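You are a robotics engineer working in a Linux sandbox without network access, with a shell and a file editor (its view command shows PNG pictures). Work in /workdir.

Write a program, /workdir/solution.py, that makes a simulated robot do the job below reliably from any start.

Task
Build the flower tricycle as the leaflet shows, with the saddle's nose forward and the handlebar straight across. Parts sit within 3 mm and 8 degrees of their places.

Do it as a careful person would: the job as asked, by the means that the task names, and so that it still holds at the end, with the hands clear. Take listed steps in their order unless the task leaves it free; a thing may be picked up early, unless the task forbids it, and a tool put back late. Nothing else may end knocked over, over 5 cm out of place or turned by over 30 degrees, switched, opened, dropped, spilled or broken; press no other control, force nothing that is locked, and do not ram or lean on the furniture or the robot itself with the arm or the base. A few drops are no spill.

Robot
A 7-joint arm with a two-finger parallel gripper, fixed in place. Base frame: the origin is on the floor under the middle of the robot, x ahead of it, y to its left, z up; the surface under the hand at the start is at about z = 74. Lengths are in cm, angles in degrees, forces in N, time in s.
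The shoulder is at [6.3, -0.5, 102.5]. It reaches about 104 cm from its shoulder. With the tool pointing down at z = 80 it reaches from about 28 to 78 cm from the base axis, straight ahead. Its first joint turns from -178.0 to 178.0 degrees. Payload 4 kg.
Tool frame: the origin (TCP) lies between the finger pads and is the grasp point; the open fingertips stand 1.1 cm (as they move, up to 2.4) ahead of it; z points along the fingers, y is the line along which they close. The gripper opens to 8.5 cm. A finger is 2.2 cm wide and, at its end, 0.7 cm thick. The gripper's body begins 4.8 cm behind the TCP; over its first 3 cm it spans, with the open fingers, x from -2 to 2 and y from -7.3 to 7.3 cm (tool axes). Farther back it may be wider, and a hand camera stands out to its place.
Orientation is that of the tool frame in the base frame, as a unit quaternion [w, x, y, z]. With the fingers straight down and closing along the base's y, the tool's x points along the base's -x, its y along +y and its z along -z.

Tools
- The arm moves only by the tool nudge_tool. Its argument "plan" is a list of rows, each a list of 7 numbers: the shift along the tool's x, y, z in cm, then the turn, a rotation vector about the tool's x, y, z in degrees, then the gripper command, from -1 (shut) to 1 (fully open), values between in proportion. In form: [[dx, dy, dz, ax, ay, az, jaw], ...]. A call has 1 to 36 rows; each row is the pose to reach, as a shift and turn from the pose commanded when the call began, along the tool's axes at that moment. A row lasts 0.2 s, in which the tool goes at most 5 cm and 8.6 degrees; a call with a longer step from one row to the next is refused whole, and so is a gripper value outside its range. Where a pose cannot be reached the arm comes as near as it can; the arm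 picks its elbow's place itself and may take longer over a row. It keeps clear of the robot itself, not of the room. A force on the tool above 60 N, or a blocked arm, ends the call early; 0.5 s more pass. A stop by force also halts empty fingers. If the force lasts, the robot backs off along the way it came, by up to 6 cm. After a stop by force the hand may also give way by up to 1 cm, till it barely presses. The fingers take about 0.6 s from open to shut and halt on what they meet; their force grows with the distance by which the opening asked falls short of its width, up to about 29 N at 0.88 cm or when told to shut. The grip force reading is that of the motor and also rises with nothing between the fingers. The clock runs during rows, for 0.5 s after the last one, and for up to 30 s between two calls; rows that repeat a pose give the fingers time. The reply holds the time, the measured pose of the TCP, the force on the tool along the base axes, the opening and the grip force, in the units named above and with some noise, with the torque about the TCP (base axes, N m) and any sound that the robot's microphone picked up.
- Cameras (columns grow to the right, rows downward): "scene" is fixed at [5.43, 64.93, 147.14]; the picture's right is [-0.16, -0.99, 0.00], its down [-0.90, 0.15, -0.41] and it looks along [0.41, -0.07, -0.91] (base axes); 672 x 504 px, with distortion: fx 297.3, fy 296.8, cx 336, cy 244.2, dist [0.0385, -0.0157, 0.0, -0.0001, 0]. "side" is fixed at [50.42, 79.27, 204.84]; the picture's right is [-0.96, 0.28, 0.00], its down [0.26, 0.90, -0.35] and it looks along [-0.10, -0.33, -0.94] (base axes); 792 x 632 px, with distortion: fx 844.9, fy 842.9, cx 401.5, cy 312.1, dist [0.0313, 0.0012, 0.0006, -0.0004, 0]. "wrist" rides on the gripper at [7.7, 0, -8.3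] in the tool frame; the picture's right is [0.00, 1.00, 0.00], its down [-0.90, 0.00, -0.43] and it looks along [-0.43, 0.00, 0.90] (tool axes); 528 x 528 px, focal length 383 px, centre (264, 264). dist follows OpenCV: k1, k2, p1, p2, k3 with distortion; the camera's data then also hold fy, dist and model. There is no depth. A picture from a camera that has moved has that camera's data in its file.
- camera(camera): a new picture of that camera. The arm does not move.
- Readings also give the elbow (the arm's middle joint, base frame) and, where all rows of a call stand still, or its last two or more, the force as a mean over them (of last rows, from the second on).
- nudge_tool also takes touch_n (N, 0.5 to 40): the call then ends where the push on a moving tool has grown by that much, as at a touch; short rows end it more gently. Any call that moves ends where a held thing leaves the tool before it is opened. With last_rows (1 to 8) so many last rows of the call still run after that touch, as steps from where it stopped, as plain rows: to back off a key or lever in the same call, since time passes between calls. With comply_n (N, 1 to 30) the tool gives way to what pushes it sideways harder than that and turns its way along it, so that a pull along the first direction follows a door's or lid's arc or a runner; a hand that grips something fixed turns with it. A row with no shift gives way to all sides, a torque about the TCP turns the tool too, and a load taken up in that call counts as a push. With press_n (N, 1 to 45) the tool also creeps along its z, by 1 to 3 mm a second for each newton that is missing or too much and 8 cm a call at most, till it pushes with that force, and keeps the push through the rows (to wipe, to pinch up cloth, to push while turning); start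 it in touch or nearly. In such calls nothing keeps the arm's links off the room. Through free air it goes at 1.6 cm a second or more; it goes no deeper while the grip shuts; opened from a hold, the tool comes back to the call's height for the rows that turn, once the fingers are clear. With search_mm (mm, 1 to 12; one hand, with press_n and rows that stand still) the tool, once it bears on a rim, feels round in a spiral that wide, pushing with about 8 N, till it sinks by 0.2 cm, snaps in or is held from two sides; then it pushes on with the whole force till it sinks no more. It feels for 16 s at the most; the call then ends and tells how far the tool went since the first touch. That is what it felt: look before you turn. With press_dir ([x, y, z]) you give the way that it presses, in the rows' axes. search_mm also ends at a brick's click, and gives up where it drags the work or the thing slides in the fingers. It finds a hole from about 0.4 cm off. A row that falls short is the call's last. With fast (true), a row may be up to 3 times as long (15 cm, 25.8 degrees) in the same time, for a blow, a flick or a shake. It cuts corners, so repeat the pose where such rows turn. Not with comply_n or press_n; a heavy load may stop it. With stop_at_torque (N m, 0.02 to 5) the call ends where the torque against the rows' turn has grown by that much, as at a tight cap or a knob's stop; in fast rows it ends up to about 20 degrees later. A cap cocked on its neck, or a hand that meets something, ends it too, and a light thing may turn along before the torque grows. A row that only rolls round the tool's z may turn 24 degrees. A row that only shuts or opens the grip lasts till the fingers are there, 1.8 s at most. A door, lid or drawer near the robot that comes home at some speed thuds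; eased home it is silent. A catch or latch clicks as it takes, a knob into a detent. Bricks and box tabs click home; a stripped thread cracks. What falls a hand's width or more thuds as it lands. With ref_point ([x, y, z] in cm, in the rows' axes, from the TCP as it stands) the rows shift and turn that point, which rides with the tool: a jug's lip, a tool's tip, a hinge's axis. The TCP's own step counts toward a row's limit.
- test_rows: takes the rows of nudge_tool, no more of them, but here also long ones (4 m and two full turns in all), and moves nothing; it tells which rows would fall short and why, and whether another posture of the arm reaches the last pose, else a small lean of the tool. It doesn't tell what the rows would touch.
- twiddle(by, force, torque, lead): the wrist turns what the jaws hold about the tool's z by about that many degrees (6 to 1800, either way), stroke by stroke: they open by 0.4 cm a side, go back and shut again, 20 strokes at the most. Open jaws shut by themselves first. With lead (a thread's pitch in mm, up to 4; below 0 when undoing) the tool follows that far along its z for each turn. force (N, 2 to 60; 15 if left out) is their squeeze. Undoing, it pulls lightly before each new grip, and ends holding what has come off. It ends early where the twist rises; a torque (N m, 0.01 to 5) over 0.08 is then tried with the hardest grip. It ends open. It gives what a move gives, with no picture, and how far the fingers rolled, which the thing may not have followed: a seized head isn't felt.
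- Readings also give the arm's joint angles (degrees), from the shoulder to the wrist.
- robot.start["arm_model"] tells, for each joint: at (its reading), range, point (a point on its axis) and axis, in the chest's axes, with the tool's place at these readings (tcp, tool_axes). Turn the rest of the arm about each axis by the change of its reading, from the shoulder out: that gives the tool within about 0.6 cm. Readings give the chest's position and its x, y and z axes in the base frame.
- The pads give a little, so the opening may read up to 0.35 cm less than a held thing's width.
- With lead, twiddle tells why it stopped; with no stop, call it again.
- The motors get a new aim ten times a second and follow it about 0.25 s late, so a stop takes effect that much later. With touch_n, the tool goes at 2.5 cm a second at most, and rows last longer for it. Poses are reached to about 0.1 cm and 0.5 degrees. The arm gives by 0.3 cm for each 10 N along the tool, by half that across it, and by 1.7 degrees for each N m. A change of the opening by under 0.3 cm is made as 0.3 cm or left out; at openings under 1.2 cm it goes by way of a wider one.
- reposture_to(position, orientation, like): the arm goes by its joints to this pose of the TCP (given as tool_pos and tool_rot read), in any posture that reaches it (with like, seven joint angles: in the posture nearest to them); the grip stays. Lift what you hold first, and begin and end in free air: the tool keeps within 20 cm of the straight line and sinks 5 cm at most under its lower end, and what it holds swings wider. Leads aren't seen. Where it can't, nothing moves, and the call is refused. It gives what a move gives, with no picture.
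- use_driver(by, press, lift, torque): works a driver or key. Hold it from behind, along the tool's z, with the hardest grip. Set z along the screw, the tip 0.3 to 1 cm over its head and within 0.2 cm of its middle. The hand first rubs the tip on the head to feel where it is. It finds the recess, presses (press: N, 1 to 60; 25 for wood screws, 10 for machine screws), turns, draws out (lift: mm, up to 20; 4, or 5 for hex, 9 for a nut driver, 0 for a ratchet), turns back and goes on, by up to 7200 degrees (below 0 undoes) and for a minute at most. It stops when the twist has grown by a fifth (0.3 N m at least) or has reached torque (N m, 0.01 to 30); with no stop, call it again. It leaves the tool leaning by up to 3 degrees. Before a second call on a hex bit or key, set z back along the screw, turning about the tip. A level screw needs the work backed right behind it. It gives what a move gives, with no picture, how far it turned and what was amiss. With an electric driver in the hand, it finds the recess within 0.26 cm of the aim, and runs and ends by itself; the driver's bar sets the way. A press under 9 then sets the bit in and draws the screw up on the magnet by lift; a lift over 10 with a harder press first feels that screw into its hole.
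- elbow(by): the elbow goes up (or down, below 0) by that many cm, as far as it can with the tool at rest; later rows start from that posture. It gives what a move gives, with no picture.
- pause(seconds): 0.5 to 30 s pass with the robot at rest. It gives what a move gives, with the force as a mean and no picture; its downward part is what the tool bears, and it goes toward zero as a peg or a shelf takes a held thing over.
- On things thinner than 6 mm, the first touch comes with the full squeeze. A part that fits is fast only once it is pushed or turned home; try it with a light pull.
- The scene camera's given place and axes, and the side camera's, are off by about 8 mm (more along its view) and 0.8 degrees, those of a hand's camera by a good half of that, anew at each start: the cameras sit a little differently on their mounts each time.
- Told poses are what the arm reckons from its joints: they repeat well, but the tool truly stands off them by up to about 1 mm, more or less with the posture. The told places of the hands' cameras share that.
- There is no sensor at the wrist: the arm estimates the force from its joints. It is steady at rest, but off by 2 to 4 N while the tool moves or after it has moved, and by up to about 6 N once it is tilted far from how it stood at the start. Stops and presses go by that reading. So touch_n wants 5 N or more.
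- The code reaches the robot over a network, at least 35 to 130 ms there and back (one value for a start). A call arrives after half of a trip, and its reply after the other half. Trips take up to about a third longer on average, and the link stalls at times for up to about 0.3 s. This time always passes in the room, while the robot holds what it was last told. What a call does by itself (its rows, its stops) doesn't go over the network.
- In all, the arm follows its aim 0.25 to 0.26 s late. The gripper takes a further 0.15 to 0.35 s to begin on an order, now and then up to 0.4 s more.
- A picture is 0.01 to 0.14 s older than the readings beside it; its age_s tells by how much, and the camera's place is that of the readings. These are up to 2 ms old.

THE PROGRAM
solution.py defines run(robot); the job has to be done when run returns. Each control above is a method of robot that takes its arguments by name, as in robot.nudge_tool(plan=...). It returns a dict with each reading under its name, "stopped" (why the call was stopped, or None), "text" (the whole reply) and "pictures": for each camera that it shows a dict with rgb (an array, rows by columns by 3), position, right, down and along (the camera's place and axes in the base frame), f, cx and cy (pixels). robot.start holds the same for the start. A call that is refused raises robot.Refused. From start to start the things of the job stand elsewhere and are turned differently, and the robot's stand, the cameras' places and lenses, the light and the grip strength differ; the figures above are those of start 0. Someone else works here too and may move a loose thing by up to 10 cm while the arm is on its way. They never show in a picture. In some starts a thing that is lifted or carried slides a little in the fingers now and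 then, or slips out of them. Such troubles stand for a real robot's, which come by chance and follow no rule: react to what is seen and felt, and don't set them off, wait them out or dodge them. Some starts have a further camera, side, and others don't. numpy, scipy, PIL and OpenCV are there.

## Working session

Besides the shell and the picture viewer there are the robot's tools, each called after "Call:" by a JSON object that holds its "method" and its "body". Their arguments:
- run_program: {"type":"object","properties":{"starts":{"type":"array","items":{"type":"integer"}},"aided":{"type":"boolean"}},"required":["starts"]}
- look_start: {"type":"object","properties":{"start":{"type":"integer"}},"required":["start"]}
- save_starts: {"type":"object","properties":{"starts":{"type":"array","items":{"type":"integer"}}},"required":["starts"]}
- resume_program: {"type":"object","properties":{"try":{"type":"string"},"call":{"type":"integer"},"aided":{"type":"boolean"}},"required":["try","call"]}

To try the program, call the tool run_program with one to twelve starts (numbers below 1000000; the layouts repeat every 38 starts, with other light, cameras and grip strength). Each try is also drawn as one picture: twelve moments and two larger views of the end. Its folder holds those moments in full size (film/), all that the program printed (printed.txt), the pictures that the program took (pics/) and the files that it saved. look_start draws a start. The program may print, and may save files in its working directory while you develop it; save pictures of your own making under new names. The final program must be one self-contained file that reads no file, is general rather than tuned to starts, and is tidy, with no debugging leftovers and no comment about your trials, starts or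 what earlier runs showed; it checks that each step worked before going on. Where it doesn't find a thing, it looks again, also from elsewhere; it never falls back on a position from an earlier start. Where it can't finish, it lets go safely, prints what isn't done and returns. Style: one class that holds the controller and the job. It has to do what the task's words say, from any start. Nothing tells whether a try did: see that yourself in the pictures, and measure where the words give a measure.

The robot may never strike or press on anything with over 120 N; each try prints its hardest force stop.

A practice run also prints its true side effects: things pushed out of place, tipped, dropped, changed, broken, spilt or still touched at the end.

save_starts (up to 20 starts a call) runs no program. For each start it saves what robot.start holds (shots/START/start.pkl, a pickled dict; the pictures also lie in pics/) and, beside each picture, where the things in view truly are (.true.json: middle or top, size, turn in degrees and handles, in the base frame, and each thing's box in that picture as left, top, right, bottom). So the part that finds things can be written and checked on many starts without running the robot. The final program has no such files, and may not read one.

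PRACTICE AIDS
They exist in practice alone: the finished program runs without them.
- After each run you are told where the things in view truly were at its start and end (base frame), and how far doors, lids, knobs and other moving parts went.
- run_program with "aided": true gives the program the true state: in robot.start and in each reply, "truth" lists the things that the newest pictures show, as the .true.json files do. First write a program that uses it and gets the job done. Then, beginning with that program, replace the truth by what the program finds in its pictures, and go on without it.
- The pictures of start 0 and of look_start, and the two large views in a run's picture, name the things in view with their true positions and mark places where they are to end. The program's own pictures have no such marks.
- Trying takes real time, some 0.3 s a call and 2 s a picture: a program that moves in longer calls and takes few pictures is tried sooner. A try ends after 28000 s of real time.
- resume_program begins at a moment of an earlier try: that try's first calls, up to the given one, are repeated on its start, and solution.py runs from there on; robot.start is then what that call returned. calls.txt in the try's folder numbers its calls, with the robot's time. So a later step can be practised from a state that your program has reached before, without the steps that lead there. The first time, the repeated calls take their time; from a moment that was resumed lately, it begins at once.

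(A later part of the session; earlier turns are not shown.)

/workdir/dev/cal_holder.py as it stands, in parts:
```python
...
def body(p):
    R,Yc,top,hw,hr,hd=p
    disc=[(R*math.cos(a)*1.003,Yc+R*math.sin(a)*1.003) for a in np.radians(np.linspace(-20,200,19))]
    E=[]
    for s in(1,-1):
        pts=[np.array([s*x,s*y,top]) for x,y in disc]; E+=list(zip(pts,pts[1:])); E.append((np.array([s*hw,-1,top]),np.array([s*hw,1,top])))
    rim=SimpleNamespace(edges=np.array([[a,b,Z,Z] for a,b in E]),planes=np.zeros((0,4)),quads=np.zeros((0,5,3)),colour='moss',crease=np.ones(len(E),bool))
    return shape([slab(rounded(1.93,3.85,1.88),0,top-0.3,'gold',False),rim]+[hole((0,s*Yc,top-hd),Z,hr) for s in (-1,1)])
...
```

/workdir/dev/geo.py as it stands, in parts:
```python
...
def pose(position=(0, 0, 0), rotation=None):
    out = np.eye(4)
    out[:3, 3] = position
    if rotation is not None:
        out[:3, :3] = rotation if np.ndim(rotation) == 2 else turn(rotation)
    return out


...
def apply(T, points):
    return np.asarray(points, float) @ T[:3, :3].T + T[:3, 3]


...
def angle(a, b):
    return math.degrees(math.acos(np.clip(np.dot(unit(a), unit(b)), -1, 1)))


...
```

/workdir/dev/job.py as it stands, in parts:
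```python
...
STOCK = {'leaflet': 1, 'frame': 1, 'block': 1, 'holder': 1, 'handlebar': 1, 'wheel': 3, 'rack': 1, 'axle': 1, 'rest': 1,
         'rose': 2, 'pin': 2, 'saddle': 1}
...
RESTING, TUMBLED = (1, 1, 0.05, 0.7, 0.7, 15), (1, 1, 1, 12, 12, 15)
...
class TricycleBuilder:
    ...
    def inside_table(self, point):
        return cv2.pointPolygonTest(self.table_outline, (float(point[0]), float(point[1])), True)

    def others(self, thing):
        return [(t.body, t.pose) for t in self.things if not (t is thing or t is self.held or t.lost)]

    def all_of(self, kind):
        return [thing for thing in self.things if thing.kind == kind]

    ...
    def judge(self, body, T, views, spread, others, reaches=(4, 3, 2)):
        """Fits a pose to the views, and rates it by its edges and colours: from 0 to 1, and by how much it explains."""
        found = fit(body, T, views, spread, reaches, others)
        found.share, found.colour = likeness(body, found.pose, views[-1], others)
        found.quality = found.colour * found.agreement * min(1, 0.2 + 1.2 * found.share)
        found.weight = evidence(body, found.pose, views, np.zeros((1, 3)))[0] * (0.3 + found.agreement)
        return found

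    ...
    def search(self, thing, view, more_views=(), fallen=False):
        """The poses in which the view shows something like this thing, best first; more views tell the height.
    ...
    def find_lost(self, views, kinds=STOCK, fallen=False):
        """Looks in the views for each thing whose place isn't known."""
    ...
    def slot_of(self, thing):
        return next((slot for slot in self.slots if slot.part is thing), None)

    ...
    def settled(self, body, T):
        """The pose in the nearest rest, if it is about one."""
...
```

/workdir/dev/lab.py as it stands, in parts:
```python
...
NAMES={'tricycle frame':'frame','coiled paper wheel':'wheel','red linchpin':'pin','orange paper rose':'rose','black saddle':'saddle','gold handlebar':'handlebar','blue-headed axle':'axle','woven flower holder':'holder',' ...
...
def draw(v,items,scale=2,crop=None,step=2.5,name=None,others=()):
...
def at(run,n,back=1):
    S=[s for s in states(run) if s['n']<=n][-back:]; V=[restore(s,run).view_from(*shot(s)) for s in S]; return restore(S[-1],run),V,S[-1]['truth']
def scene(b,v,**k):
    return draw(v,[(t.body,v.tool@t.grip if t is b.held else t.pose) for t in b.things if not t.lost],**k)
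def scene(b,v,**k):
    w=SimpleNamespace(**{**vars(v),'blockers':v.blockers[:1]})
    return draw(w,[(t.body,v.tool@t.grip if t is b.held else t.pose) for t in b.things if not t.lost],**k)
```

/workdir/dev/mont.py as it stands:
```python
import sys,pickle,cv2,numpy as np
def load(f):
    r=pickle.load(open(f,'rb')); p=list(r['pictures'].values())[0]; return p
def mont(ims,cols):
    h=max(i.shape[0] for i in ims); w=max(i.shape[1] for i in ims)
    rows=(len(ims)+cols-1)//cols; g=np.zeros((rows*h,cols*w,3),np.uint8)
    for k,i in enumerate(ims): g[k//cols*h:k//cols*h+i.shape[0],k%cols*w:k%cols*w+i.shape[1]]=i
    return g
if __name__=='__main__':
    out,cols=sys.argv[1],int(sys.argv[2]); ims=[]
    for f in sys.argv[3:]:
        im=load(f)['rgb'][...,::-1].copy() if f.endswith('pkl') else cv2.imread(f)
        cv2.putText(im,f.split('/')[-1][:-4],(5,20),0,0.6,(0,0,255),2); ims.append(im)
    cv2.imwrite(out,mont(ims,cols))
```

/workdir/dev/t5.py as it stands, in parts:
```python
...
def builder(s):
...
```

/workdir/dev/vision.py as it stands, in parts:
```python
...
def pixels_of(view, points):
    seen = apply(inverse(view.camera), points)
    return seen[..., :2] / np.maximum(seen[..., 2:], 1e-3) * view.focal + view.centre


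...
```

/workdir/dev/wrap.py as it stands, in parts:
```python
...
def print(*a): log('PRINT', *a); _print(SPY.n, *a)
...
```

```bash
cd /workdir; sh dev/S 024_start54 0 260 | head -70; ls runs/024_start54; cat dev/t5.py
```

```text
19 PLAN left rear wheel to left rear wheel cost 4.0 w 1.46 0 0 cpu 26
28 LOW 6 6 6 6 6 5 4 4 4 5 7 8 10 12 14 14 14 14 14 14 14 12 12 11 10 10 10 9 cpu 0.0
38 nud 8 {'touch_n': 8} [49.03,30.78,84.87] e[0.04,-0.05,-0.04] F[2.7,-0.1,-1.9] w 1.41 17.4 
40 nud 12 {'touch_n': 8} [47.74,33.71,84.81] e[0.02,-0.01,-0.03] F[0.9,0.1,-0.5] w 1.41 17.3 
44 MOUNTED left rear wheel 1 True [-0.01,-0.03,-0.03,0.66] err [0.17,0.07,0.18] tilt 90/90
44 PLAN right rear wheel to right rear wheel cost 3.8 w 1.46 0 0 cpu 16
54 LOW 6 6 6 6 6 6 6 6 6 4 4 4 4 4 4 5 5 cpu 0.0
64 nud 8 {'touch_n': 8} [42.29,46.36,85.5] e[-0.01,0.0,0.0] F[1.4,2.0,-1.1] w 1.41 18.1 
66 nud 12 {'touch_n': 8} [43.42,43.7,85.45] e[-0.03,0.13,0.01] F[0.3,3.7,0.1] w 1.41 18.3 
70 MOUNTED right rear wheel 1 True [-0.01,0.02,-0.01,0.35] err [0.16,-0.0,0.2] tilt 90/90
70 PLAN left linchpin to left linchpin cost 1.0 w 1.58 0 0 cpu 5
80 LOW 6 8 8 8 8 8 8 8 8 10 12 14 14 14 cpu 0.0
88 nud 9 {'touch_n': 8} [48.75,31.38,84.06] e[-0.02,0.01,0.21] F[1.5,1.4,4.7] w 1.56 17.2 
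92 MOUNTED left linchpin 1 True [0.08,0.01,-0.05,3.51] err [0.09,-0.04,0.04] tilt 4/6
92 PLAN right linchpin to table cost 12.5 w 3.99 15 0 cpu 7
102 LOW 4 4 4 4 4 4 4 4 4 4 4 4 4 4 4 6 6 cpu 0.0
109 PLAN right linchpin to head tube cost 7.4 w 1.58 -7 83 cpu 1
119 LOW 4 4 4 6 8 8 8 8 8 8 8 8 8 6 4 4 4 4 4 4 4 4 4 4 4 5 7 8 9 11 13 15 17 19 19 cpu 0.0
130 nud 10 {'touch_n': 8} [36.73,32.69,88.97] e[-0.07,-0.03,0.09] F[2.4,-0.8,4.3] w 1.56 19.1 
134 MOUNTED head tube 1 True [0.02,0.01,-0.09,0.42] err [0.12,0.03,-0.01] tilt 0/1
134 PLAN right linchpin to right linchpin cost 1.0 w 1.58 0 0 cpu 4
139 MOUNTED head tube 1 True [0.03,-0.02,-0.08,0.1] err [0.1,0.06,0.0] tilt 0/1
141 MOUNTED head tube 2 True [0.02,-0.04,0.0,0.85] err [0.09,0.08,0.08] tilt 1/1
145 LOW 16 16 16 16 14 13 13 14 14 14 14 14 cpu 0.0
154 nud 9 {'touch_n': 8} [42.5,45.95,84.0] e[-0.01,-0.0,0.24] F[1.1,1.1,3.6] w 1.6 19.6 
158 MOUNTED right linchpin 1 True [-0.08,-0.01,0.02,3.34] err [0.05,0.13,0.12] tilt 3/6
158 PLAN front wheel to front wheel cost 2.5 w 1.46 0 0 cpu 2
168 LOW 5 5 5 5 5 5 5 4 4 4 4 4 5 5 7 9 11 12 14 15 15 cpu 0.0
178 nud 11 {'touch_n': 8} [29.57,31.73,84.32] e[0.01,-0.01,0.25] F[0.4,0.6,6.0] w 1.41 18.6 
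182 MOUNTED front wheel 1 True [0.04,0.02,0.14,0.83] err [0.16,0.15,0.23] tilt 89/90
182 PLAN front axle to front axle cost 3.3 w 1.99 0 0 cpu 2
192 LOW 6 6 6 6 6 5 4 4 4 4 4 4 5 7 9 9 9 10 11 12 14 14 14 14 14 14 14 14 14 14 13 13 13 13 11 10 cpu 0.0
206 nud 8 {'touch_n': 8} [26.56,38.93,82.12] e[0.02,-0.01,-0.02] F[2.1,1.9,-1.1] w 1.99 18.4 
208 nud 13 {'touch_n': 8} [27.88,35.73,82.12] e[-0.02,0.01,0.0] F[1.0,3.2,-0.3] w 1.99 18.1 
212 MOUNTED front axle 1 True [-0.03,0.02,0.02,0.94] err [0.07,-0.04,0.14] tilt 89/90
212 PLAN flower holder to flower holder cost 2.3 w 4.1 23 22 cpu 0
222 LOW 4 4 4 4 4 5 5 5 5 6 6 7 7 7 7 7 8 10 11 12 13 13 13 14 14 14 14 14 cpu 0.0
233 nud 7 {'touch_n': 8} [45.84,38.25,85.28] e[-0.0,0.03,0.24] F[1.0,-0.1,5.9] w 4.05 12.1 
237 MOUNTED flower holder 1 True [-0.02,0.01,0.07,0.53] err [0.1,0.03,0.13] tilt 0/0
237 PLAN left rose to left rose cost 2.2 w 3.45 -23 -22 cpu 8
247 LOW 4 4 6 8 10 12 13 14 14 15 15 15 15 17 17 cpu 0.0
256 nud 10 {'touch_n': 8} [46.36,36.91,88.69] e[0.09,0.03,0.23] F[-0.2,2.1,2.8] w 3.4 11.8 
260 MOUNTED left rose 1 True [-0.01,-0.04,0.07,2.07] err [-0.1,0.01,0.15] tilt 2/0
260 PLAN right rose to right rose cost 2.7 w 3.45 -23 -23 cpu 5
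270 LOW 4 4 4 4 4 4 4 4 4 4 4 4 4 4 4 5 7 9 10 12 12 14 15 17 17 17 17 17 17 17 cpu 0.0
279 nud 10 {'touch_n': 8} [44.86,40.33,88.67] e[0.0,-0.02,0.27] F[0.0,0.9,3.8] w 3.44 12.6 
283 MOUNTED right rose 1 True [0.02,-0.01,0.02,1.09] err [0.05,-0.14,0.11] tilt 1/0
283 PLAN NONE
293 EXAMINED saddle [33.32,97.77,74.98] err [-43.73,91.21,-0.29] tilt 72/90 settled True cpu 21
293 PLAN NONE
293 SHOVE saddle
293 PRINT saddle: the saddle lies out of reach
293 PLAN NONE
302 EXAMINED saddle [33.34,96.52,75.67] err [-43.67,89.93,0.36] tilt 52/90 settled False cpu 21
302 PLAN NONE
302 SHOVE saddle
302 PRINT saddle: the saddle lies out of reach
302 PLAN NONE
311 EXAMINED saddle [33.27,97.8,74.98] err [-43.78,91.24,-0.29] tilt 72/90 settled True cpu 19
311 PLAN NONE
311 SHOVE saddle
311 PRINT saddle: the saddle lies out of reach
311 PRINT Not done: saddle, handlebar
311 END cpu 394
calls.txt
film
film.png
log.txt
marks.pk
pics
printed.txt
solution.py
states.pk
# replays the survey's detection on data sets (numbers) or runs (names)
exec(open('/workdir/dev/lab.py').read())
DD=load('/workdir/data/DV.pkl')
def builder(s):
    if 'start' in s:
        S=states(s); sw=[x for x in S if not x['things']]; last=[x for x in S if x['things'] and abs(x['correction']-np.eye(4)).max()>0][0]
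        b=restore(last,s); shots=[shot(x) for x in sw]; tr=[t for x in sw for t in x['truth']]
        if not tr: tr=load(f'/workdir/runs/{s}/truth.pk')
    else:
        s=int(s); b=TricycleBuilder(SimpleNamespace(start=start_of(s))); R=[load(f) for f in sorted(glob.glob(f'/workdir/data/v{s}/s*.pkl'))]
        shots=[(r['pictures']['wrist'],r['last']['width']) for r in R]; b.camera_offsets=[r['pictures']['wrist']['position']-apply(tool_of(r['last']),CAMERA_PLACE) for r in R]
        b.table_tone=np.median(np.concatenate([table_tones(p['rgb']) for p,_ in shots]),0); b.correction=DD[s]; tr=[x for r in R for x in r['truth']]
    b.held=None
    for sl in b.slots: sl.part=None
    b.things=[SimpleNamespace(kind=k,body=b.kit[k],pose=None,lost=True) for k,c in STOCK.items() for _ in range(c)]
    V=[b.view_from(*x) for x in shots]; b.measure_table(V); return b,V,tr
def report(b,tr):
    o=[]
    for th in b.things:
        if th.lost: o.append(th.kind+':LOST'); continue
        c=apply(th.pose,th.body.middle); L=[x for x in tr if NAMES[x['name']]==th.kind]
        if not L: continue
        x=min(L,key=lambda x:np.linalg.norm(c-x['centre'])); e=np.linalg.norm(c-x['centre']); tl=angle(th.pose[:3,2],Z); T=true_pose(x)[1]
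        ya=0 if T is None else gap(nearest_alike(th.body,th.pose,T),T)[1]
        if th.kind in('pin','block','rack'): ya=min(ya,180-ya)
        if e>0.5 or abs(tl-x['tilt'])>8 or ya>8: o.append(f"{th.kind}:{e:.1f}/{tl:.0f}({x['tilt']})/{ya:.0f}"+(str(c.round()) if e>2 else ''))
    return o
if __name__=='__main__':
  for s in sys.argv[1:] or map(str,SETS):
    b,V,tr=builder(s); t=time.time(); b.find_lost(V)
    print(s,'%.1fs'%(time.time()-t),*report(b,tr),flush=True)
```

```bash
cd /workdir; cat dev/models.py
```

```text
# ---------------------------------------------------------------- the kit (each part's z is along its peg or axis)

def peg(length, radius, tip, colour, drawn=True):
    return lathe([(-length, tip), (-length + 1.9 * (radius - tip), radius), (0, radius)], colour, drawn=drawn)


def knob(low, high, radius, below, above, colour, **placing):
    """A cylinder with rounded edges."""
    return lathe([(low, radius - below), (low + 0.3 * below, radius - 0.3 * below), (low + below, radius),
                  (high - above, radius), (high - 0.3 * above, radius - 0.3 * above), (high, radius - above)],
                 colour, **placing)


REAR, FRONT, SEAT, HEAD = (-8.81, 0, 6.13), (8.72, 0, 6.02), (-2.0, 0, 10.8), (2.8, 0, 13.0)
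BOARD, PLATFORM, PEG_Y, PIN_Y, HUB_Y, EYE_Y = 1.4, 7.9, 1.95, 7.61, 5.47, 2.6
SPINS = [pose(rotation=Z * spin) for spin in range(0, 360, 15)]
HOLDER_TOP, BLOCK_TOP, RACK_PITCH, RACK_AXIS, REST_AXIS = 3.4, 2.42, 6.5, 5.1, 2.1


def frame_pieces():
    rear, front = np.array(REAR), np.array(FRONT)
    fork = np.array([HEAD[0], 0, 9.26])
    pieces = [slab(rounded(13.97, 6.75, 2.15), 0, BOARD, 'walnut'),
              lathe([(-8.6, 0.33), (-8.2, 0.5), (8.2, 0.5), (8.6, 0.33)], 'wood', rear, Y),
              rod(rear - 3.86 * Y, rear + 3.86 * Y, 0.77, 'gold'), rod((REAR[0], 0, BOARD), rear, 0.5, 'gold'),
              box((REAR[0] - 2, REAR[0] + 2), (-3.5, 3.5), (PLATFORM - 0.3, PLATFORM), 'pale'),
              rod((SEAT[0], 0, BOARD), SEAT, 0.68, 'gold'), hole(SEAT, Z, 0.365),
              rod((HEAD[0], 0, 8.7), HEAD, 0.68, 'gold'), hole(HEAD, Z, 0.365),
              rod(rear, (SEAT[0], 0, 6.2), 0.5, 'gold'), rod((SEAT[0], 0, 6.2), (HEAD[0], 0, 9.64), 0.5, 'gold'),
              rod(fork - 2.6 * Y, fork + 2.6 * Y, 0.47, 'gold'),
              rod(front - 1.7 * Y, front - EYE_Y * Y, 1.12, 'gold', 24),
              rod(front + 1.7 * Y, front + 3.15 * Y, 1.12, 'gold', 24)]
    for side in (-1, 1):
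        stud = np.array([REAR[0], side * PEG_Y, PLATFORM])
        pieces += [rod(stud, stud + Z, 0.32, 'wood'), hole(rear + [0, side * PIN_Y, 0.48], Z, 0.2),
                   rod(fork + side * 2.155 * Y, front + [-0.7, side * 2.155, 0.4], 0.395, 'gold'),
                   box(FRONT[0] + side * 2.81 + np.array([-0.45, 0.45]), (-1.36, 1.36), (BOARD, 2.0), 'walnut')]
    return pieces


def saddle_pieces():
    def outline(inset):
        arcs = [((1.9, 0.28), 0.27, 0, 71.5), ((-1.115, 0.68), 0.845, 71.5, 180),
                ((-1.115, -0.68), 0.845, 180, 288.5), ((1.9, -0.28), 0.27, 288.5, 360)]
        return [np.array(centre) + (radius - inset) * heading(a)[:2]
                for centre, radius, first, last in arcs for a in np.linspace(first, last, 5)]
    seat = [[(*p, z) for p in outline(inset)] for z, inset in [(0.65, 0.13), (0.78, 0), (1.62, 0), (1.76, 0.13)]]
    return [peg(2.0, 0.346, 0.22, 'wood'), lathe([(0, 0.605), (0.65, 0.605)], 'gold'), loft(seat, 'black')]


def wheel_pieces():
    rim = lathe([(-0.69, 4.38), (-0.57, 4.49), (0.57, 4.49), (0.69, 4.38)], 'brown', count=48)
    faces = [lathe([(0.6, 3.76), (0.73, 3.76)], 'white', axis=side * Z, count=32) for side in (-1, 1)]
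    return [rim, *faces, lathe([(-1.59, 1.0), (1.59, 1.0)], 'wood'), hole(1.59 * Z, Z, 0.56), hole(-1.59 * Z, -Z, 0.56)]


def holder_pieces():
    weave = slab(rounded(2.08, 4.0, 2.03), 0, 3.15, 'gold')
    weave.crease[:] = False
    return [weave, slab(rounded(1.83, 3.8, 1.82), 3.05, HOLDER_TOP, 'moss'),
            *[hole((0, side * PEG_Y, HOLDER_TOP), Z, 0.37) for side in (-1, 1)]]


def rack_pieces():
    pieces = [box((-4.5, 4.5), (-9, 9), (0, 0.6), 'wood')]
    for k in (-1, 0, 1):
        pieces += [box((-3.3, 3.3), k * RACK_PITCH + side * np.array([0.78, 1.3]), (0.6, 2.0), 'wood', False)
                   for side in (-1, 1)]
    return pieces


def rest_pieces():
    """The axle's rest; the axle lies along x with the inner face of its head at x = 1.15."""
    pieces = [box((-4, 4), (-2, 2), (0, 0.3), 'wood'), box((1.8, 2.5), (-1.6, 1.6), (0.3, 1.1), 'wood', False),
              box((-2.95, -2.25), (-1.6, 1.6), (0.3, 1.6), 'wood', False)]
    return pieces + [box((x, x + 0.6), (side * 0.55, side * 1.05), (0.3, 2.2), 'wood', False)
                     for x in (-0.05, -3.55) for side in (-1, 1)]


def leaflet_pieces():
    """The leaflet leans back along its y."""
    sheet = [[(-21, y, z), (21, y, z), (21, y + 0.2, z), (-21, y + 0.2, z)] for y, z in [(-9.65, 0), (3.8, 26.5)]]
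    prop = [[(-15, a, z), (15, a, z), (15, b, z), (-15, b, z)] for a, b, z in [(-8, 9.65, 0), (0.5, 1.0, 19)]]
    return [loft(sheet, 'print'), loft(prop, 'white', False)]


def finger_shape(opening):
    """What the hand's camera sees of the fingers."""
    boxes = hand_boxes(opening, opening)[:FINGER_BOXES // 2]
    return shape([box(xs, side * np.maximum(ys, opening / 2), zs, 'black', False)
                  for xs, ys, zs in boxes.transpose(0, 2, 1) for side in (-1, 1)])


def strip_shape(opening):
    """The light strips on the edges of the finger pads, on which the hand's camera is checked."""
    tip = fingertip(opening)
    return shape([box((1.1, 1.11), side * (opening / 2 + np.array([0.19, 0.7])), (tip - 3.76, tip - 0.33), 'any')
                  for side in (-1, 1)])


def surface_of(body, spacing):
    """Points spread over the outside of a shape, with their normals and colours; each stands for spacing squared."""
    chance = np.random.default_rng(0)
    points, normals, colours = [], [], []
    for piece in body.pieces:
        if not len(piece.quads):
            continue
        a, b, c, d, normal = piece.quads.transpose(1, 0, 2)
        ends = np.cumsum(np.linalg.norm(np.cross(d - a, c - b), axis=1) / 2) / spacing ** 2
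        k = np.searchsorted(ends, np.arange(0.5, ends[-1]))
        order = np.arange(len(k))[:, None] + chance.integers(1000)
        u, v = order * 0.7548777 % 1, order * 0.5698403 % 1
        first, second = (np.linalg.norm(e[k], axis=1, keepdims=True) + 1e-6 for e in (b - a, d - c))
        v = (np.sqrt(first ** 2 + v * (second ** 2 - first ** 2) + 1e-12) - first + 1e-6 * v) / (second - first + 1e-6)
        v = np.clip(np.where(np.abs(second - first) < 1e-3, order * 0.5698403 % 1, v), 0, 1)
        points.append((a[k] + u * (b - a)[k]) * (1 - v) + (c[k] + u * (d - c)[k]) * v)
        normals.append(normal[k])
        colours += [piece.colour] * len(k)
    points, normals = np.vstack(points), np.vstack(normals)
    depth = np.maximum.reduceat((points + 0.01 * normals) @ body.planes[:, :3].T - body.planes[:, 3], body.firsts, axis=1)
    outside = depth.min(1) > 0
    return SimpleNamespace(points=points[outside], normals=normals[outside], colours=np.array(colours)[outside],
                           area=spacing ** 2)


def rest_pose(body, up, height=None, yaws=range(0, 360, 15), handy=False):
    """A way to lie on a level top at z = 0: the direction in the shape that points up, and its origin's height.

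    Where the shape's z isn't upright, its peg points along x. Parts are put aside only in handy rests."""
    up = unit(up)
    rotation = axes_from(up, -Z if abs(up[2]) < 0.99 else X).T
    lowest = (body.corners @ up).min()
    return SimpleNamespace(pose=pose(Z * (-lowest if height is None else height), rotation), up=up, yaws=yaws, handy=handy)


def leaning(way, degrees):
    return np.asarray(way) * math.sin(math.radians(degrees)) + Z * math.cos(math.radians(degrees))


def flat_grip(middle, closing, width, across, sizes, cost=0.0, floors=()):
    """A grip on two opposite faces; the patch is what the pads should cover, across and along them.

    Floors are faces of the part that the fingertips stay over: (the pose in which the face is on top, its height)."""
    grid = np.linspace(-1, 1, 5)
    patch = [a * sizes[0] * np.asarray(across) + b * sizes[1] * np.cross(closing, across) for a in grid for b in grid]
    return SimpleNamespace(middle=np.array(middle, float), closing=np.array(closing, float), width=width,
                           patch=np.array(patch), cost=cost, floors=floors)


def rod_grips(middle, axis, width, half_length, cost=0.0, floors=()):
    """The grips from all sides on a round piece."""
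    return [flat_grip(middle, turn(axis * spin) @ X, width, axis, (half_length, 0), cost, floors) for spin in range(0, 180, 15)]


def describe_handling(kit):
    """Adds the key colours and their area, the rests, the grips, and the turns that leave each part the same."""
    half, once, side = range(0, 180, 15), [0], heading(71.5)
    flanks = [-side, -side * [1, -1, 1]]
    spins, halves, flips = SPINS, SPINS[::12], (np.eye(4), pose(rotation=X * 180))
    handling = {
        'leaflet': (['print'], 500, [dict(up=Z)], [], []),
        'frame': (['walnut'], 250, [dict(up=Z)],
                  [flat_grip(np.subtract(top, 1.3 * Z), Y, 1.36, Z, (1.0, 0), k) for k, top in enumerate((SEAT, HEAD))], []),
        'block': (['wood'], 250, [dict(up=Z, yaws=half)], [], []),
        'rack': (['wood'], 70, [dict(up=Z, yaws=half)], [], []),
        'rest': (['wood'], 16, [dict(up=Z)], [], []),
        'wheel': (['brown', 'white'], 20,
                  [dict(up=X, height=RACK_AXIS, yaws=half), dict(up=X, yaws=half, handy=True), dict(up=Z, yaws=once),
                   dict(up=leaning(X, 15), yaws=range(0, 360, 30))],
                  [flat_grip(radius * heading(a), Z, 1.46, heading(a), (0.9, 0.8), cost)
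                   for a in range(0, 360, 15) for radius, cost in ((2.55, 0), (3.25, 1.5))]
                  + [g for flip in flips for g in rod_grips(1.25 * flip[:3, 2], Z, 2.0, 0.3, 4, [(flip, 0.73)])],
                  [flip @ spin for flip in flips for spin in spins]),
        'pin': (['red'], 2.5,
                [dict(up=X, handy=True), dict(up=Z, height=BLOCK_TOP, yaws=once), dict(up=Z, yaws=once),
                 dict(up=-Z, yaws=once)],
                [*rod_grips(1.55 * Z, Z, 1.58, 0.43), flat_grip(0.3 * Z, Z, 3.99, X, (0.15, 0.15), 4)], spins),
        'axle': (['blue'], 3.4, [dict(up=X, height=REST_AXIS), dict(up=leaning(X, 84.7), handy=True), dict(up=-Z, yaws=once)],
                 rod_grips(1.05 * Z, Z, 1.99, 0.5), spins),
        'holder': (['moss', 'gold'], 26,
                   [dict(up=Z, yaws=half, handy=True), dict(up=X), dict(up=-Z, yaws=half)],
                   [flat_grip(2.3 * Z, X, 4.1, Y, (0.8, 0.9)), flat_grip(1.1 * Z, X, 4.1, Y, (0.8, 0.9), 1),
                    flat_grip(1.7 * Z, Y, 7.85, X, (0.1, 1.0), 4)], halves),
        'rose': (['rose', 'stem'], 9.5,
                 [dict(up=Z, yaws=once), dict(up=Z, height=BLOCK_TOP, yaws=once), dict(up=-Z, yaws=once),
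                  dict(up=leaning(X, 64), handy=True), dict(up=leaning(X, 85), handy=True)],
                 rod_grips(1.5 * Z, Z, 3.45, 0.55), spins),
        'saddle': (['black'], 6.5,
                   [dict(up=Z, height=BLOCK_TOP), dict(up=-Z), dict(up=X, handy=True), dict(up=-X)]
                   + [dict(up=heading(corner)) for corner in (-32, 32)]
                   + [dict(up=leaning(flank, tilt), handy=tilt == 90) for flank in flanks for tilt in (90, 72)],
                   [flat_grip((0.105, 0, 1.2), X, 4.13, Y, (0.28, 0.42)),
                    flat_grip((-1.115, 0, 1.2), Y, 3.05, X, (0, 0.42), 1),
                    *[flat_grip((0.12, k * 0.29, 1.2), heading(-k * 17.7), 4.28, Z, (0.42, 0), 1.5) for k in (-1, 1)],
                    *[flat_grip((*at, 1.2), Z, 1.11, X, (0.3, 0.3), 3) for at in [(1.5, 0), (-1.2, 1), (-1.2, -1)]]],
                   [np.eye(4)]),
        'handlebar': (['gold'], 9,
                      [dict(up=Z, height=BLOCK_TOP, yaws=half), dict(up=X, handy=True)],
                      [flat_grip(3.1 * Z, X, 1.18, Y, (0.8, 0.5)), *rod_grips(1.4 * Z, Z, 1.19, 0.8, 3)], halves)}
    for kind, (keys, area, rests, grips, alike) in handling.items():
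        body = kit[kind]
        body.keys, body.key_area, body.grips, body.alike = keys, area, grips, alike or [np.eye(4)]
        body.is_part, body.round, body.soft = bool(alike), len(alike) > 2, kind in ('holder', 'rose')
        body.rests = [rest_pose(body, **rest) for rest in rests]


def make_kit():
    caps = [knob(3.16, 4.38, 0.72, 0.1, 0.25, 'white', at=3.39 * Z, axis=side * Y) for side in (-1, 1)]
    kit = {
        'frame': frame_pieces(), 'wheel': wheel_pieces(), 'saddle': saddle_pieces(), 'rack': rack_pieces(),
        'rest': rest_pieces(), 'leaflet': leaflet_pieces(),
        'pin': [peg(1.7, 0.175, 0.06, 'brass'), lathe([(0, 0.405), (0.71, 0.405)], 'red'),
                knob(0.71, 2.29, 0.79, 0.41, 0.31, 'red')],
        'axle': [lathe([(-5.12, 0.27), (-4.77, 0.497), (0, 0.497)], 'wood'), knob(0, 1.87, 0.976, 0.44, 0.24, 'blue')],
        'rose': [peg(2.0, 0.335, 0.19, 'stem'), lathe([(0, 0.6), (0.4, 1.12)], 'stem'),
                 lathe([(0.4, 1.05), (0.6, 1.3), (0.95, 1.57), (1.99, 1.78), (2.4, 0.85)], 'rose')],
        'holder': holder_pieces(),
        'handlebar': [peg(2.0, 0.346, 0.22, 'wood'), rod((0, 0, 0), 3.39 * Z, 0.595, 'gold'),
                      rod((0, -3.16, 3.39), (0, 3.16, 3.39), 0.585, 'gold'), *caps],
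        'block': [box((-10, 10), (-7, 7), (0, BLOCK_TOP), 'wood')]}
    kit = {kind: shape(pieces) for kind, pieces in kit.items()}
    for body in kit.values():
        body.skin = surface_of(body, body.radius / 14)
        body.cloud = np.vstack([surface_of(body, max(0.3, body.radius / 30)).points, body.corners])
    describe_handling(kit)
    return kit


def make_slot(name, kind, place, axis, way, stroke):
    """A part's seat on the frame, the way that it goes in, and how far."""
    return SimpleNamespace(name=name, kind=kind, seat=pose(place, axes_from(axis, X)), way=np.array(way, float),
                           upright=bool(way[2] < -0.5), stroke=stroke, part=None, checked=False, misses=0)


def make_steps():
    """The leaflet's steps in their order."""
    rear, sides = np.array(REAR), (('left', 1), ('right', -1))
    return [*[make_slot(f'{name} rear wheel', 'wheel', rear + side * HUB_Y * Y, Y, -side * Y, 4.7) for name, side in sides],
            *[make_slot(f'{name} linchpin', 'pin', rear + [0, side * PIN_Y, 0.5], Z, -Z, 1.7) for name, side in sides],
            make_slot('front wheel', 'wheel', (FRONT[0], 0, BOARD + 4.49), Y, -Z, 2.3),
            make_slot('front axle', 'axle', (FRONT[0], -EYE_Y, BOARD + 4.54), -Y, Y, 5.2),
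            make_slot('flower holder', 'holder', (REAR[0], 0, PLATFORM), Z, -Z, 1.0),
            *[make_slot(f'{name} rose', 'rose', (REAR[0], side * PEG_Y, PLATFORM + HOLDER_TOP), Z, -Z, 2.0)
              for name, side in sides],
            make_slot('saddle', 'saddle', SEAT, Z, -Z, 2.0), make_slot('handlebar', 'handlebar', HEAD, Z, -Z, 2.0)]
```

```bash
cd /workdir; export OMP_NUM_THREADS=1 OPENBLAS_NUM_THREADS=1; cat > dev/t24.py <<'E'
__name__='x'
exec(open('/workdir/dev/t5.py').read())
run=sys.argv[1]; kind=sys.argv[2]
b,V,tr=builder(run)
b.find_lost(V,[k for k in STOCK if k!=kind])
th=b.all_of(kind)[0]
print([ (t['name'],np.round(t['centre'],1),t['tilt']) for t in tr if NAMES[t['name']]==kind][:2])
for i,v in enumerate(V):
    for f in b.search(th,v,V):
        print(i,f.pose[:3,3].round(1),'q %.2f col %.2f agr %.2f share %.2f w %.0f'%(f.quality,f.colour,f.agreement,f.share,f.weight),'in %.1f'%b.inside_table(f.pose[:3,3]))
ims=[scene(b,v,scale=1) for v in V]
cv2.imwrite('/tmp/v.png',mont(ims,2) if False else np.vstack([np.hstack(ims[:2]),np.hstack((ims[2:4]+[ims[0]*0]*2)[:2])]))
E
rm -f /tmp/v.png; python3 dev/t24.py 024_start54 saddle
```

```text
[('black saddle', array([77. ,  6.7, 75.2]), 90), ('black saddle', array([77. ,  6.7, 75.2]), 90)]
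0 [33.6 97.1 76.1] q 0.41 col 0.73 agr 0.56 share 0.86 w 49 in 5.4
0 [36.7 98.1 75. ] q 0.24 col 0.84 agr 0.29 share 1.00 w 59 in 4.6
2 [76.9  7.  75. ] q 0.40 col 0.85 agr 0.47 share 1.00 w 245 in 20.8
3 [76.7  7.  75. ] q 0.38 col 0.87 agr 0.43 share 1.00 w 240 in 20.9
```

View /tmp/v.png

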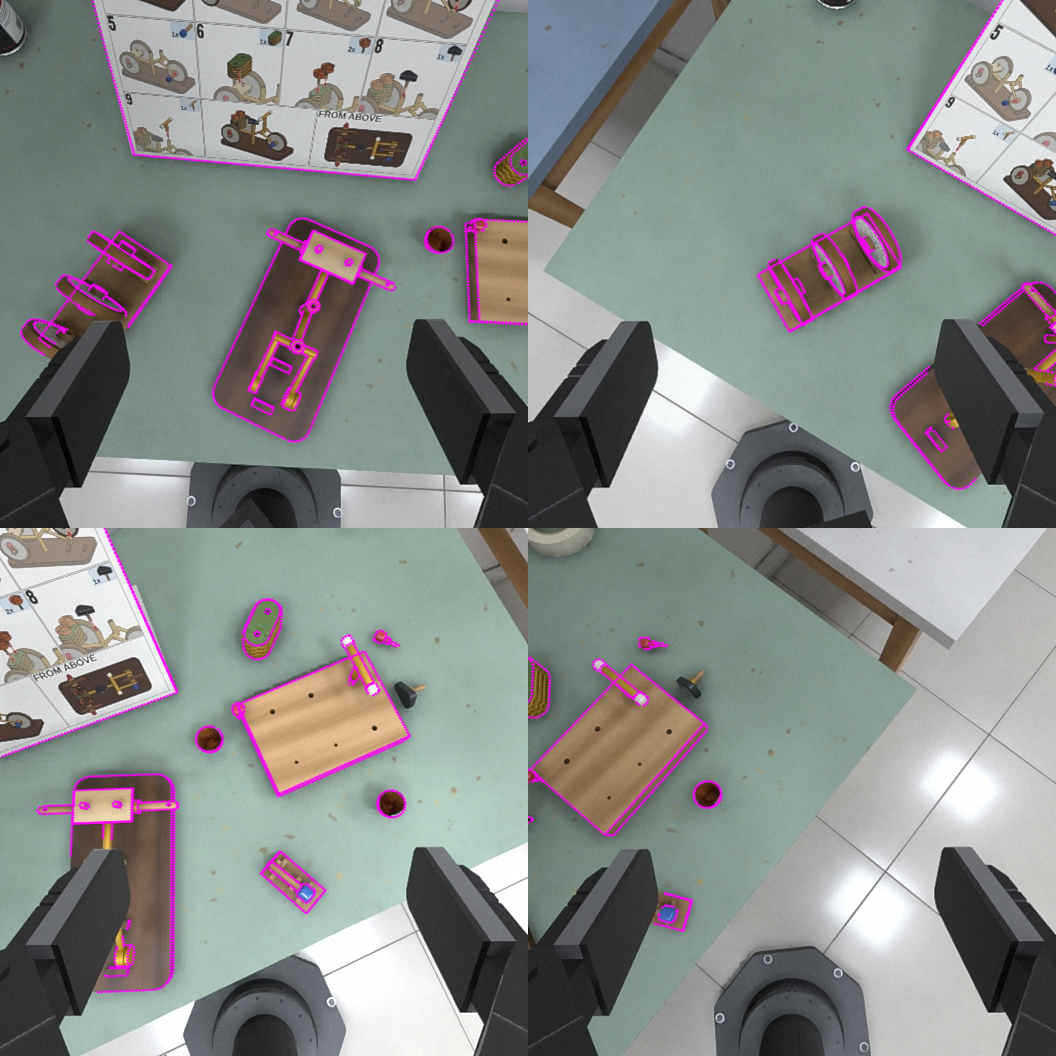

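```bash
cd /workdir; export OMP_NUM_THREADS=1 OPENBLAS_NUM_THREADS=1; sh dev/L 024_start63 255 290 200 | head -60; cat > dev/t25.py <<'E'
exec(open('/workdir/dev/lab.py').read())
run=sys.argv[1]; n=int(sys.argv[2]); kind=sys.argv[3]; back=int(sys.argv[4]) if len(sys.argv)>4 else 1
b,V,tr=at(run,n,back)
th=min(b.all_of(kind),key=lambda t:np.linalg.norm(pixels_of(V[-1],t.pose[:3,3])-264)+1000*(b.slot_of(t) is not None))
print([(np.round(t['centre'],1),t['tilt']) for t in tr if NAMES[t['name']]==kind])
o=b.others(th); st=b.settled(th.body,th.pose)
f=b.judge(th.body,th.pose if st is None else st,V[-1:],RESTING,o,(8,5,3,2,2))
P=lambda f:print(apply(f.pose,th.body.middle).round(1),'tilt %.0f q %.2f col %.2f agr %.2f share %.2f w %.0f'%(angle(f.pose[:3,2],Z),f.quality,f.colour,f.agreement,f.share,f.weight))
P(f); R=b.search(th,V[-1],V)
for r in R:P(r)
cv2.imwrite('/tmp/v.png',np.hstack([draw(V[-1],[(th.body,g.pose)],scale=5,crop=100) for g in [f]+R[:1]]))
E
rm -f /tmp/v.png; python3 dev/t25.py 024_start63 268 rose
```

```text
255 nud 2 [49.32,46.55,95.97] F[-0.8,-0.9,1.2] w 3.36 16.2 
256 locate frame 2 moved [0.01,0.01,-0.0,-0.02,0.02,0.02] err [-0.06,-0.11,0.0] tilt 0/0
256 grip rose [-0.0,-0.0,0.0,0.02,0.02,0.03] err [-0.04,-0.02,-0.1] tilt 0/1
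257 nud 4 [49.27,46.52,90.84] F[-0.8,-0.5,0.7] w 3.36 16.7 
258 locate frame 3 moved [0.02,0.02,-0.0,-0.12,0.05,-0.04] err [-0.04,-0.09,0.0] tilt 0/0
258 grip rose [-0.0,-0.0,0.01,-0.07,0.07,0.05] err [0.02,-0.08,-0.09] tilt 0/1
259 nud 2 [49.33,46.57,90.91] F[-0.3,-0.1,0.2] w 3.36 16.3 
260 nud 10 {'touch_n': 8} [49.34,46.63,88.52] F[0.0,-1.9,4.0] w 3.36 16.3 
261 locate frame 1 moved [-0.04,0.03,-0.0,-0.01,0.06,-0.06] err [-0.09,-0.06,-0.0] tilt 0/0
261 grip rose [0.01,0.0,-0.01,0.23,0.01,-0.12] err [-0.02,-0.04,-0.05] tilt 0/1
262 nud 3 [49.37,46.62,88.33] F[-0.4,-1.5,0.8] w 4.37 0.1 
263 nud 6 [47.58,45.76,92.94] F[-0.7,-1.0,-0.7] w 4.37 0.0 
264 locate frame 1 moved [0.02,-0.03,-0.01,-0.0,-0.03,-0.0] err [-0.06,-0.09,-0.01] tilt 0/0
264 MOUNTED left rose 1 True [-0.01,0.0,0.06,0.09] err [-0.12,-0.15,0.02] tilt 0/0
264 PLAN right rose to right rose cost 7.0 w 3.45 -38 -37 cpu 2
265 nud 1 [47.63,45.75,95.72] F[-0.6,-0.5,1.4] w 4.32 0.1 
266 rep 0 [83.17,24.82,95.62] F[-0.1,-1.1,-0.2] w 4.37 0.0 [ 22 63 -3 24 15 70 151]
267 nud 3 [83.16,24.84,95.64] F[-0.1,-1.2,-0.3] w 8.51 0.0 
268 locate rose 1 moved [2.75,0.67,-1.05,26.09,-58.68,-17.03] err [2.62,0.62,-1.05] tilt 64/0
268 PRINT right rose: the rose lies otherwise than planned for
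269 rep 0 [82.33,26.6,97.22] F[-0.8,0.6,-0.2] w 8.51 0.1 [ 23 50 2 55 9 40 -98]
270 nud 3 [82.33,26.61,97.24] F[-0.8,0.6,-0.2] w 8.51 0.0 
271 EXAMINED rose [90.9,30.26,76.01] err [-0.1,-0.04,0.01] tilt 0/0 settled True cpu 0
271 PLAN right rose to right rose cost 7.4 w 3.45 -45 -45 cpu 2
272 rep 0 [83.77,25.42,95.7] F[0.2,-0.7,1.1] w 8.51 0.1 [ 23 64 -3 23 17 70 147]
273 locate rose 1 moved [2.59,0.86,-1.05,36.76,-52.84,-20.36] err [2.49,0.82,-1.04] tilt 64/0
273 PRINT right rose: the rose lies otherwise than planned for
274 rep 0 [82.2,26.8,97.27] F[-0.4,-1.5,1.0] w 8.51 0.0 [ 22 49 1 55 10 40 -99]
275 nud 3 [82.2,26.81,97.26] F[-0.4,-1.5,1.0] w 8.51 0.1 
276 EXAMINED rose [90.92,30.24,76.01] err [-0.08,-0.06,0.01] tilt 0/0 settled True cpu 0
276 PLAN right rose to right rose cost 6.3 w 3.45 -38 -38 cpu 2
277 rep 0 [83.52,24.73,95.61] F[-0.8,-1.6,0.8] w 8.51 0.1 [ 19 63 -12 23 22 70 153]
278 locate rose 1 moved [2.44,1.2,-1.05,46.19,-44.88,-20.44] err [2.36,1.14,-1.05] tilt 64/0
278 PRINT right rose: the rose lies otherwise than planned for
279 rep 0 [82.06,27.06,97.28] F[-1.2,-1.1,1.6] w 8.51 0.1 [ 23 49 2 55 9 39 -99]
280 nud 3 [82.06,27.06,97.29] F[-1.3,-1.0,1.7] w 8.51 0.0 
281 EXAMINED rose [90.92,30.24,76.01] err [-0.08,-0.06,0.01] tilt 0/0 settled True cpu 0
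281 PLAN right rose to right rose cost 7.4 w 3.45 -45 -45 cpu 2
282 rep 0 [83.91,25.32,95.68] F[0.4,-0.8,1.6] w 8.51 0.0 [ 22 63 -2 24 15 69 149]
283 locate rose 1 moved [2.45,1.08,-1.05,44.68,-46.38,-20.26] err [2.37,1.02,-1.05] tilt 64/0
283 PRINT right rose: the rose lies otherwise than planned for
284 rep 0 [82.12,26.98,97.26] F[-1.0,-1.7,3.0] w 8.51 0.0 [ 23 49 2 55 10 39 -99]
285 nud 3 [82.12,26.99,97.27] F[-0.9,-1.7,3.0] w 8.51 0.1 
286 EXAMINED rose [90.91,30.25,76.01] err [-0.09,-0.05,0.01] tilt 0/0 settled True cpu 0
286 PLAN right rose to right rose cost 7.5 w 3.45 -38 -38 cpu 2
287 rep 0 [83.12,24.9,95.7] F[-1.1,-1.1,1.2] w 8.51 0.0 [ 22 63 -4 24 16 71 150]
288 locate rose 1 moved [2.74,0.7,-1.05,27.9,-57.93,-17.94] err [2.65,0.64,-1.05] tilt 64/0
288 PRINT right rose: the rose lies otherwise than planned for
289 rep 0 [82.28,26.68,97.24] F[-0.5,-0.1,2.8] w 8.51 0.0 [ 22 49 1 55 10 39 -99]
290 nud 3 [82.28,26.68,97.25] F[-0.4,-0.2,2.9] w 8.51 0.1 Traceback (most recent call last):
  File "/workdir/dev/t25.py", line 5, in <module>
    print([(np.round(t['centre'],1),t['tilt']) for t in tr if NAMES[t['name']]==kind])
                                                              ~~~~~^^^^^^^^^^^
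KeyError: 'masking tape'
```

View /tmp/v.png

```text
The path /tmp/v.png does not exist. Please provide a valid path.
```

```bash
cd /workdir; export OMP_NUM_THREADS=1 OPENBLAS_NUM_THREADS=1; sed -i "s/NAMES\[t\['name'\]\]/NAMES.get(t['name'])/" dev/t25.py dev/t24.py; sed -i "s/NAMES\[x\['name'\]\]/NAMES.get(x['name'])/" dev/t5.py; rm -f /tmp/v.png; python3 dev/t25.py 024_start63 268 rose
```

```text
[(array([91. , 30.3, 76.2]), 0), (array([49.6, 46.7, 85.5]), 0)]
[90.8 30.3 76.2] tilt 0 q 0.47 col 0.84 agr 0.56 share 1.00 w 621
[93.6 30.9 75.2] tilt 64 q 0.66 col 0.92 agr 0.72 share 1.00 w 771
```

View /tmp/v.png

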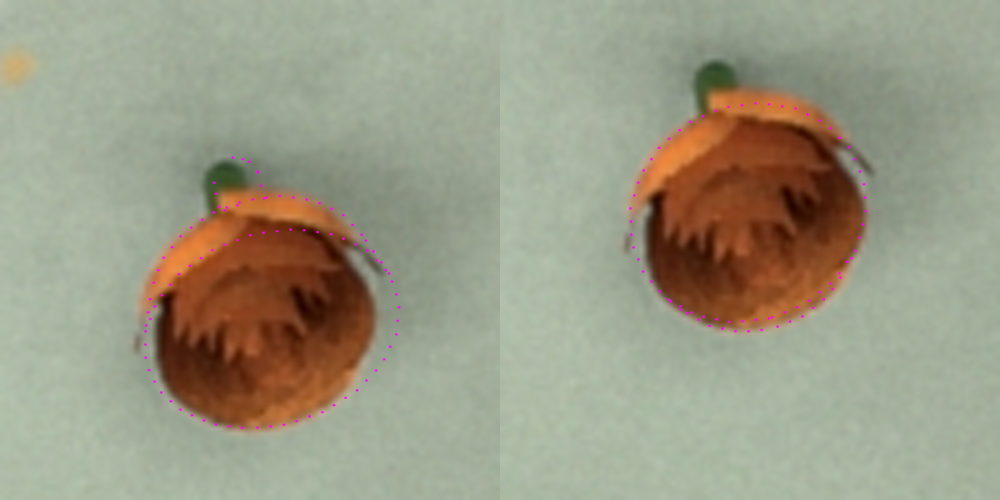

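```bash
cd /workdir; ls runs | tr '\n' ' '; echo; for f in $(grep -l "wheel left the fingers" runs/*/log.txt); do echo "== $f"; grep -E "DROP|PRINT|EXAMINED wheel|PLAN .*wheel" $f | cut -c1-130 | grep -iE "wheel|DROP|Not done|built" | head -14; done | head -150
```

```text
003_start11 004_start11 005_start11 006_start11 007_start2 007_start9 008_start2 008_start8 009_start0 009_start1 009_start10 009_start12 009_start13 009_start14 009_start16 009_start18 009_start19 009_start25 009_start28 009_start33 010_start17 010_start18 011_start17 011_start18 012_start11 012_start18 013_start11 013_start18 014_start11 015_start11 016_start11 017_start0 017_start28 017_start33 018_start0 018_start33 019_start1 019_start13 019_start14 019_start19 019_start2 019_start33 020_start13 021_start15 021_start31 021_start36 021_start4 021_start5 021_start7 022_start10 022_start12 022_start3 022_start6 022_start8 022_start9 023_start54 023_start55 023_start58 023_start59 023_start60 023_start61 024_start54 024_start58 024_start62 024_start63 024_start64 024_start65 
== runs/011_start18/log.txt
44 121 PLAN left rear wheel to left rear wheel cost 2.0 w 1.46 0 -15 cpu 5
64 165 PLAN right rear wheel to right rear wheel cost 1.7 w 1.46 0 0 cpu 2
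76 190 PRINT right rear wheel: the wheel left the fingers
79 198 PLAN right rear wheel to right rear wheel cost 1.8 w 1.46 0 0 cpu 2
190 402 PRINT Not done: left linchpin
== runs/019_start13/log.txt
19 48 PLAN left rear wheel to left rear wheel cost 3.1 w 1.46 -8 38 cpu 19
43 121 PLAN right rear wheel to right rear wheel cost 4.4 w 1.46 -8 -8 cpu 40
181 386 PLAN front wheel to front wheel cost 1.9 w 1.46 0 0 cpu 2
192 410 PRINT front wheel: the wheel left the fingers
199 455 PRINT front wheel: no way was found to bring a wheel
203 501 PRINT front wheel: no way was found to bring a wheel
207 547 PRINT front wheel: no way was found to bring a wheel
211 593 PRINT front wheel: no way was found to bring a wheel
215 639 PRINT front wheel: no way was found to bring a wheel
219 685 PRINT front wheel: no way was found to bring a wheel
223 731 PRINT front wheel: no way was found to bring a wheel
227 777 PRINT front wheel: no way was found to bring a wheel
231 823 PRINT front wheel: no way was found to bring a wheel
235 868 PRINT front wheel: no way was found to bring a wheel
== runs/021_start31/log.txt
28 94 PLAN left rear wheel to left rear wheel cost 4.9 w 1.46 8 -23 cpu 69
53 169 PLAN right rear wheel to right rear wheel cost 3.0 w 1.46 -8 38 cpu 10
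65 207 DROP wheel [19.24,49.23,100.1]
67 210 PRINT right rear wheel: the wheel left the fingers
79 238 EXAMINED wheel [26.38,54.0,78.49] err [-0.02,0.0,-0.01] tilt 90/90 settled True cpu 13
79 238 PLAN right rear wheel to right rear wheel cost 3.1 w 1.46 0 0 cpu 13
89 299 DROP wheel [26.73,42.39,102.54]
91 302 PRINT right rear wheel: the wheel left the fingers
103 328 EXAMINED wheel [29.06,40.71,78.47] err [-0.04,0.01,-0.03] tilt 90/90 settled True cpu 7
103 328 PLAN right rear wheel to right rear wheel cost 3.2 w 1.46 0 0 cpu 15
149 438 DROP pin [42.54,42.4,97.86]
1028 2091 PRINT Not done: right linchpin, front wheel, front axle, flower holder, left rose, right rose, saddle, handlebar
== runs/021_start36/log.txt
19 53 PLAN left rear wheel to left rear wheel cost 3.0 w 1.46 -8 38 cpu 21
30 124 DROP wheel [41.3,20.07,99.65]
32 127 PRINT left rear wheel: the wheel left the fingers
44 156 EXAMINED wheel [38.21,23.01,78.53] err [0.01,0.01,0.03] tilt 90/90 settled True cpu 15
44 156 PLAN left rear wheel to left rear wheel cost 3.0 w 1.46 -8 38 cpu 17
59 243 PLAN left rear wheel to left rear wheel cost 3.0 w 1.46 -8 38 cpu 17
76 320 PLAN left rear wheel to left rear wheel cost 3.0 w 1.46 -8 38 cpu 18
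93 412 PLAN left rear wheel to left rear wheel cost 3.0 w 1.46 -8 38 cpu 16
110 502 PLAN left rear wheel to left rear wheel cost 3.0 w 1.46 -8 38 cpu 16
127 591 PLAN left rear wheel to left rear wheel cost 3.0 w 1.46 -8 38 cpu 18
144 683 PLAN left rear wheel to left rear wheel cost 3.0 w 1.46 -8 38 cpu 17
161 775 PLAN left rear wheel to left rear wheel cost 3.0 w 1.46 -8 38 cpu 19
173 859 PRINT left rear wheel: the wheel left the fingers
185 888 EXAMINED wheel LOST settled False cpu 35
== runs/021_start4/log.txt
21 54 PLAN left rear wheel to left rear wheel cost 3.2 w 1.46 -8 38 cpu 28
45 121 PLAN right rear wheel to right rear wheel cost 3.0 w 1.46 -8 37 cpu 12
57 157 DROP wheel [30.07,47.0,99.99]
59 160 PRINT right rear wheel: the wheel left the fingers
71 188 EXAMINED wheel [27.87,42.22,76.65] err [-0.03,0.02,0.05] tilt 155/154 settled False cpu 44
71 188 PLAN right rear wheel to right rear wheel cost 3.1 w 1.46 -8 37 cpu 10
120 315 DROP pin [46.73,29.49,97.03]
353 1285 PRINT Not done: right linchpin, front wheel, front axle, flower holder, left rose, right rose, saddle, handlebar
== runs/021_start7/log.txt
22 66 PLAN left rear wheel to left rear wheel cost 3.2 w 1.46 0 0 cpu 20
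33 129 DROP wheel [19.28,52.21,102.59]
35 132 PRINT left rear wheel: the wheel left the fingers
47 159 EXAMINED wheel [17.69,51.62,78.47] err [-0.01,0.02,-0.03] tilt 90/90 settled True cpu 40
47 159 PLAN left rear wheel to left rear wheel cost 3.2 w 1.46 0 0 cpu 22
57 220 DROP wheel [18.7,47.7,102.05]
59 224 PRINT left rear wheel: the wheel left the fingers
71 251 EXAMINED wheel [13.98,41.78,78.46] err [-0.02,-0.02,-0.04] tilt 90/90 settled True cpu 15
71 251 PLAN left rear wheel to left rear wheel cost 3.2 w 1.46 0 0 cpu 20
94 324 PLAN right rear wheel to right rear wheel cost 3.3 w 1.46 0 0 cpu 14
106 368 DROP wheel [35.61,36.2,102.47]
108 372 PRINT right rear wheel: the wheel left the fingers
122 407 EXAMINED wheel LOST settled True cpu 18
122 407 PLAN right rear wheel to right rear wheel cost 9.5 w 2.0 -30 45 cpu 2
== runs/022_start6/log.txt
23 64 PLAN left rear wheel to left rear wheel cost 4.0 w 1.46 0 0 cpu 32
33 119 PRINT left rear wheel: the wheel left the fingers
46 152 EXAMINED wheel [21.54,47.73,79.11] err [0.04,-0.07,0.01] tilt 90/90 settled True cpu 22
46 152 PLAN left rear wheel to left rear wheel cost 4.0 w 1.46 0 0 cpu 11
55 202 PRINT left rear wheel: the wheel left the fingers
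68 240 EXAMINED wheel [21.73,44.4,78.84] err [0.03,0.0,-0.06] tilt 40/140 settled False cpu 50
68 240 PLAN left rear wheel to left rear wheel cost 10.0 w 2.0 15 -38 cpu 1
91 311 PLAN right rear wheel to right rear wheel cost 4.0 w 1.46 0 0 cpu 18
207 530 PLAN front wheel to front wheel cost 2.6 w 1.46 0 0 cpu 2
532 1288 PRINT Not done: flower holder
== runs/024_start58/log.txt
17 44 PLAN left rear wheel to left rear wheel cost 3.5 w 1.46 0 0 cpu 29
40 118 PLAN right rear wheel to right rear wheel cost 3.7 w 1.46 0 0 cpu 18
165 342 PLAN front wheel to front wheel cost 2.6 w 1.46 0 0 cpu 2
176 372 PRINT front wheel: the wheel left the fingers
189 402 EXAMINED wheel LOST settled False cpu 22
214 479 PRINT front wheel: no wheel was found
227 539 EXAMINED wheel LOST settled False cpu 23
252 615 PRINT front wheel: no wheel was found
265 673 EXAMINED wheel LOST settled False cpu 22
290 750 PRINT front wheel: no wheel was found
290 750 PRINT Not done: front wheel, front axle, flower holder, left rose, right rose, saddle, handlebar
```

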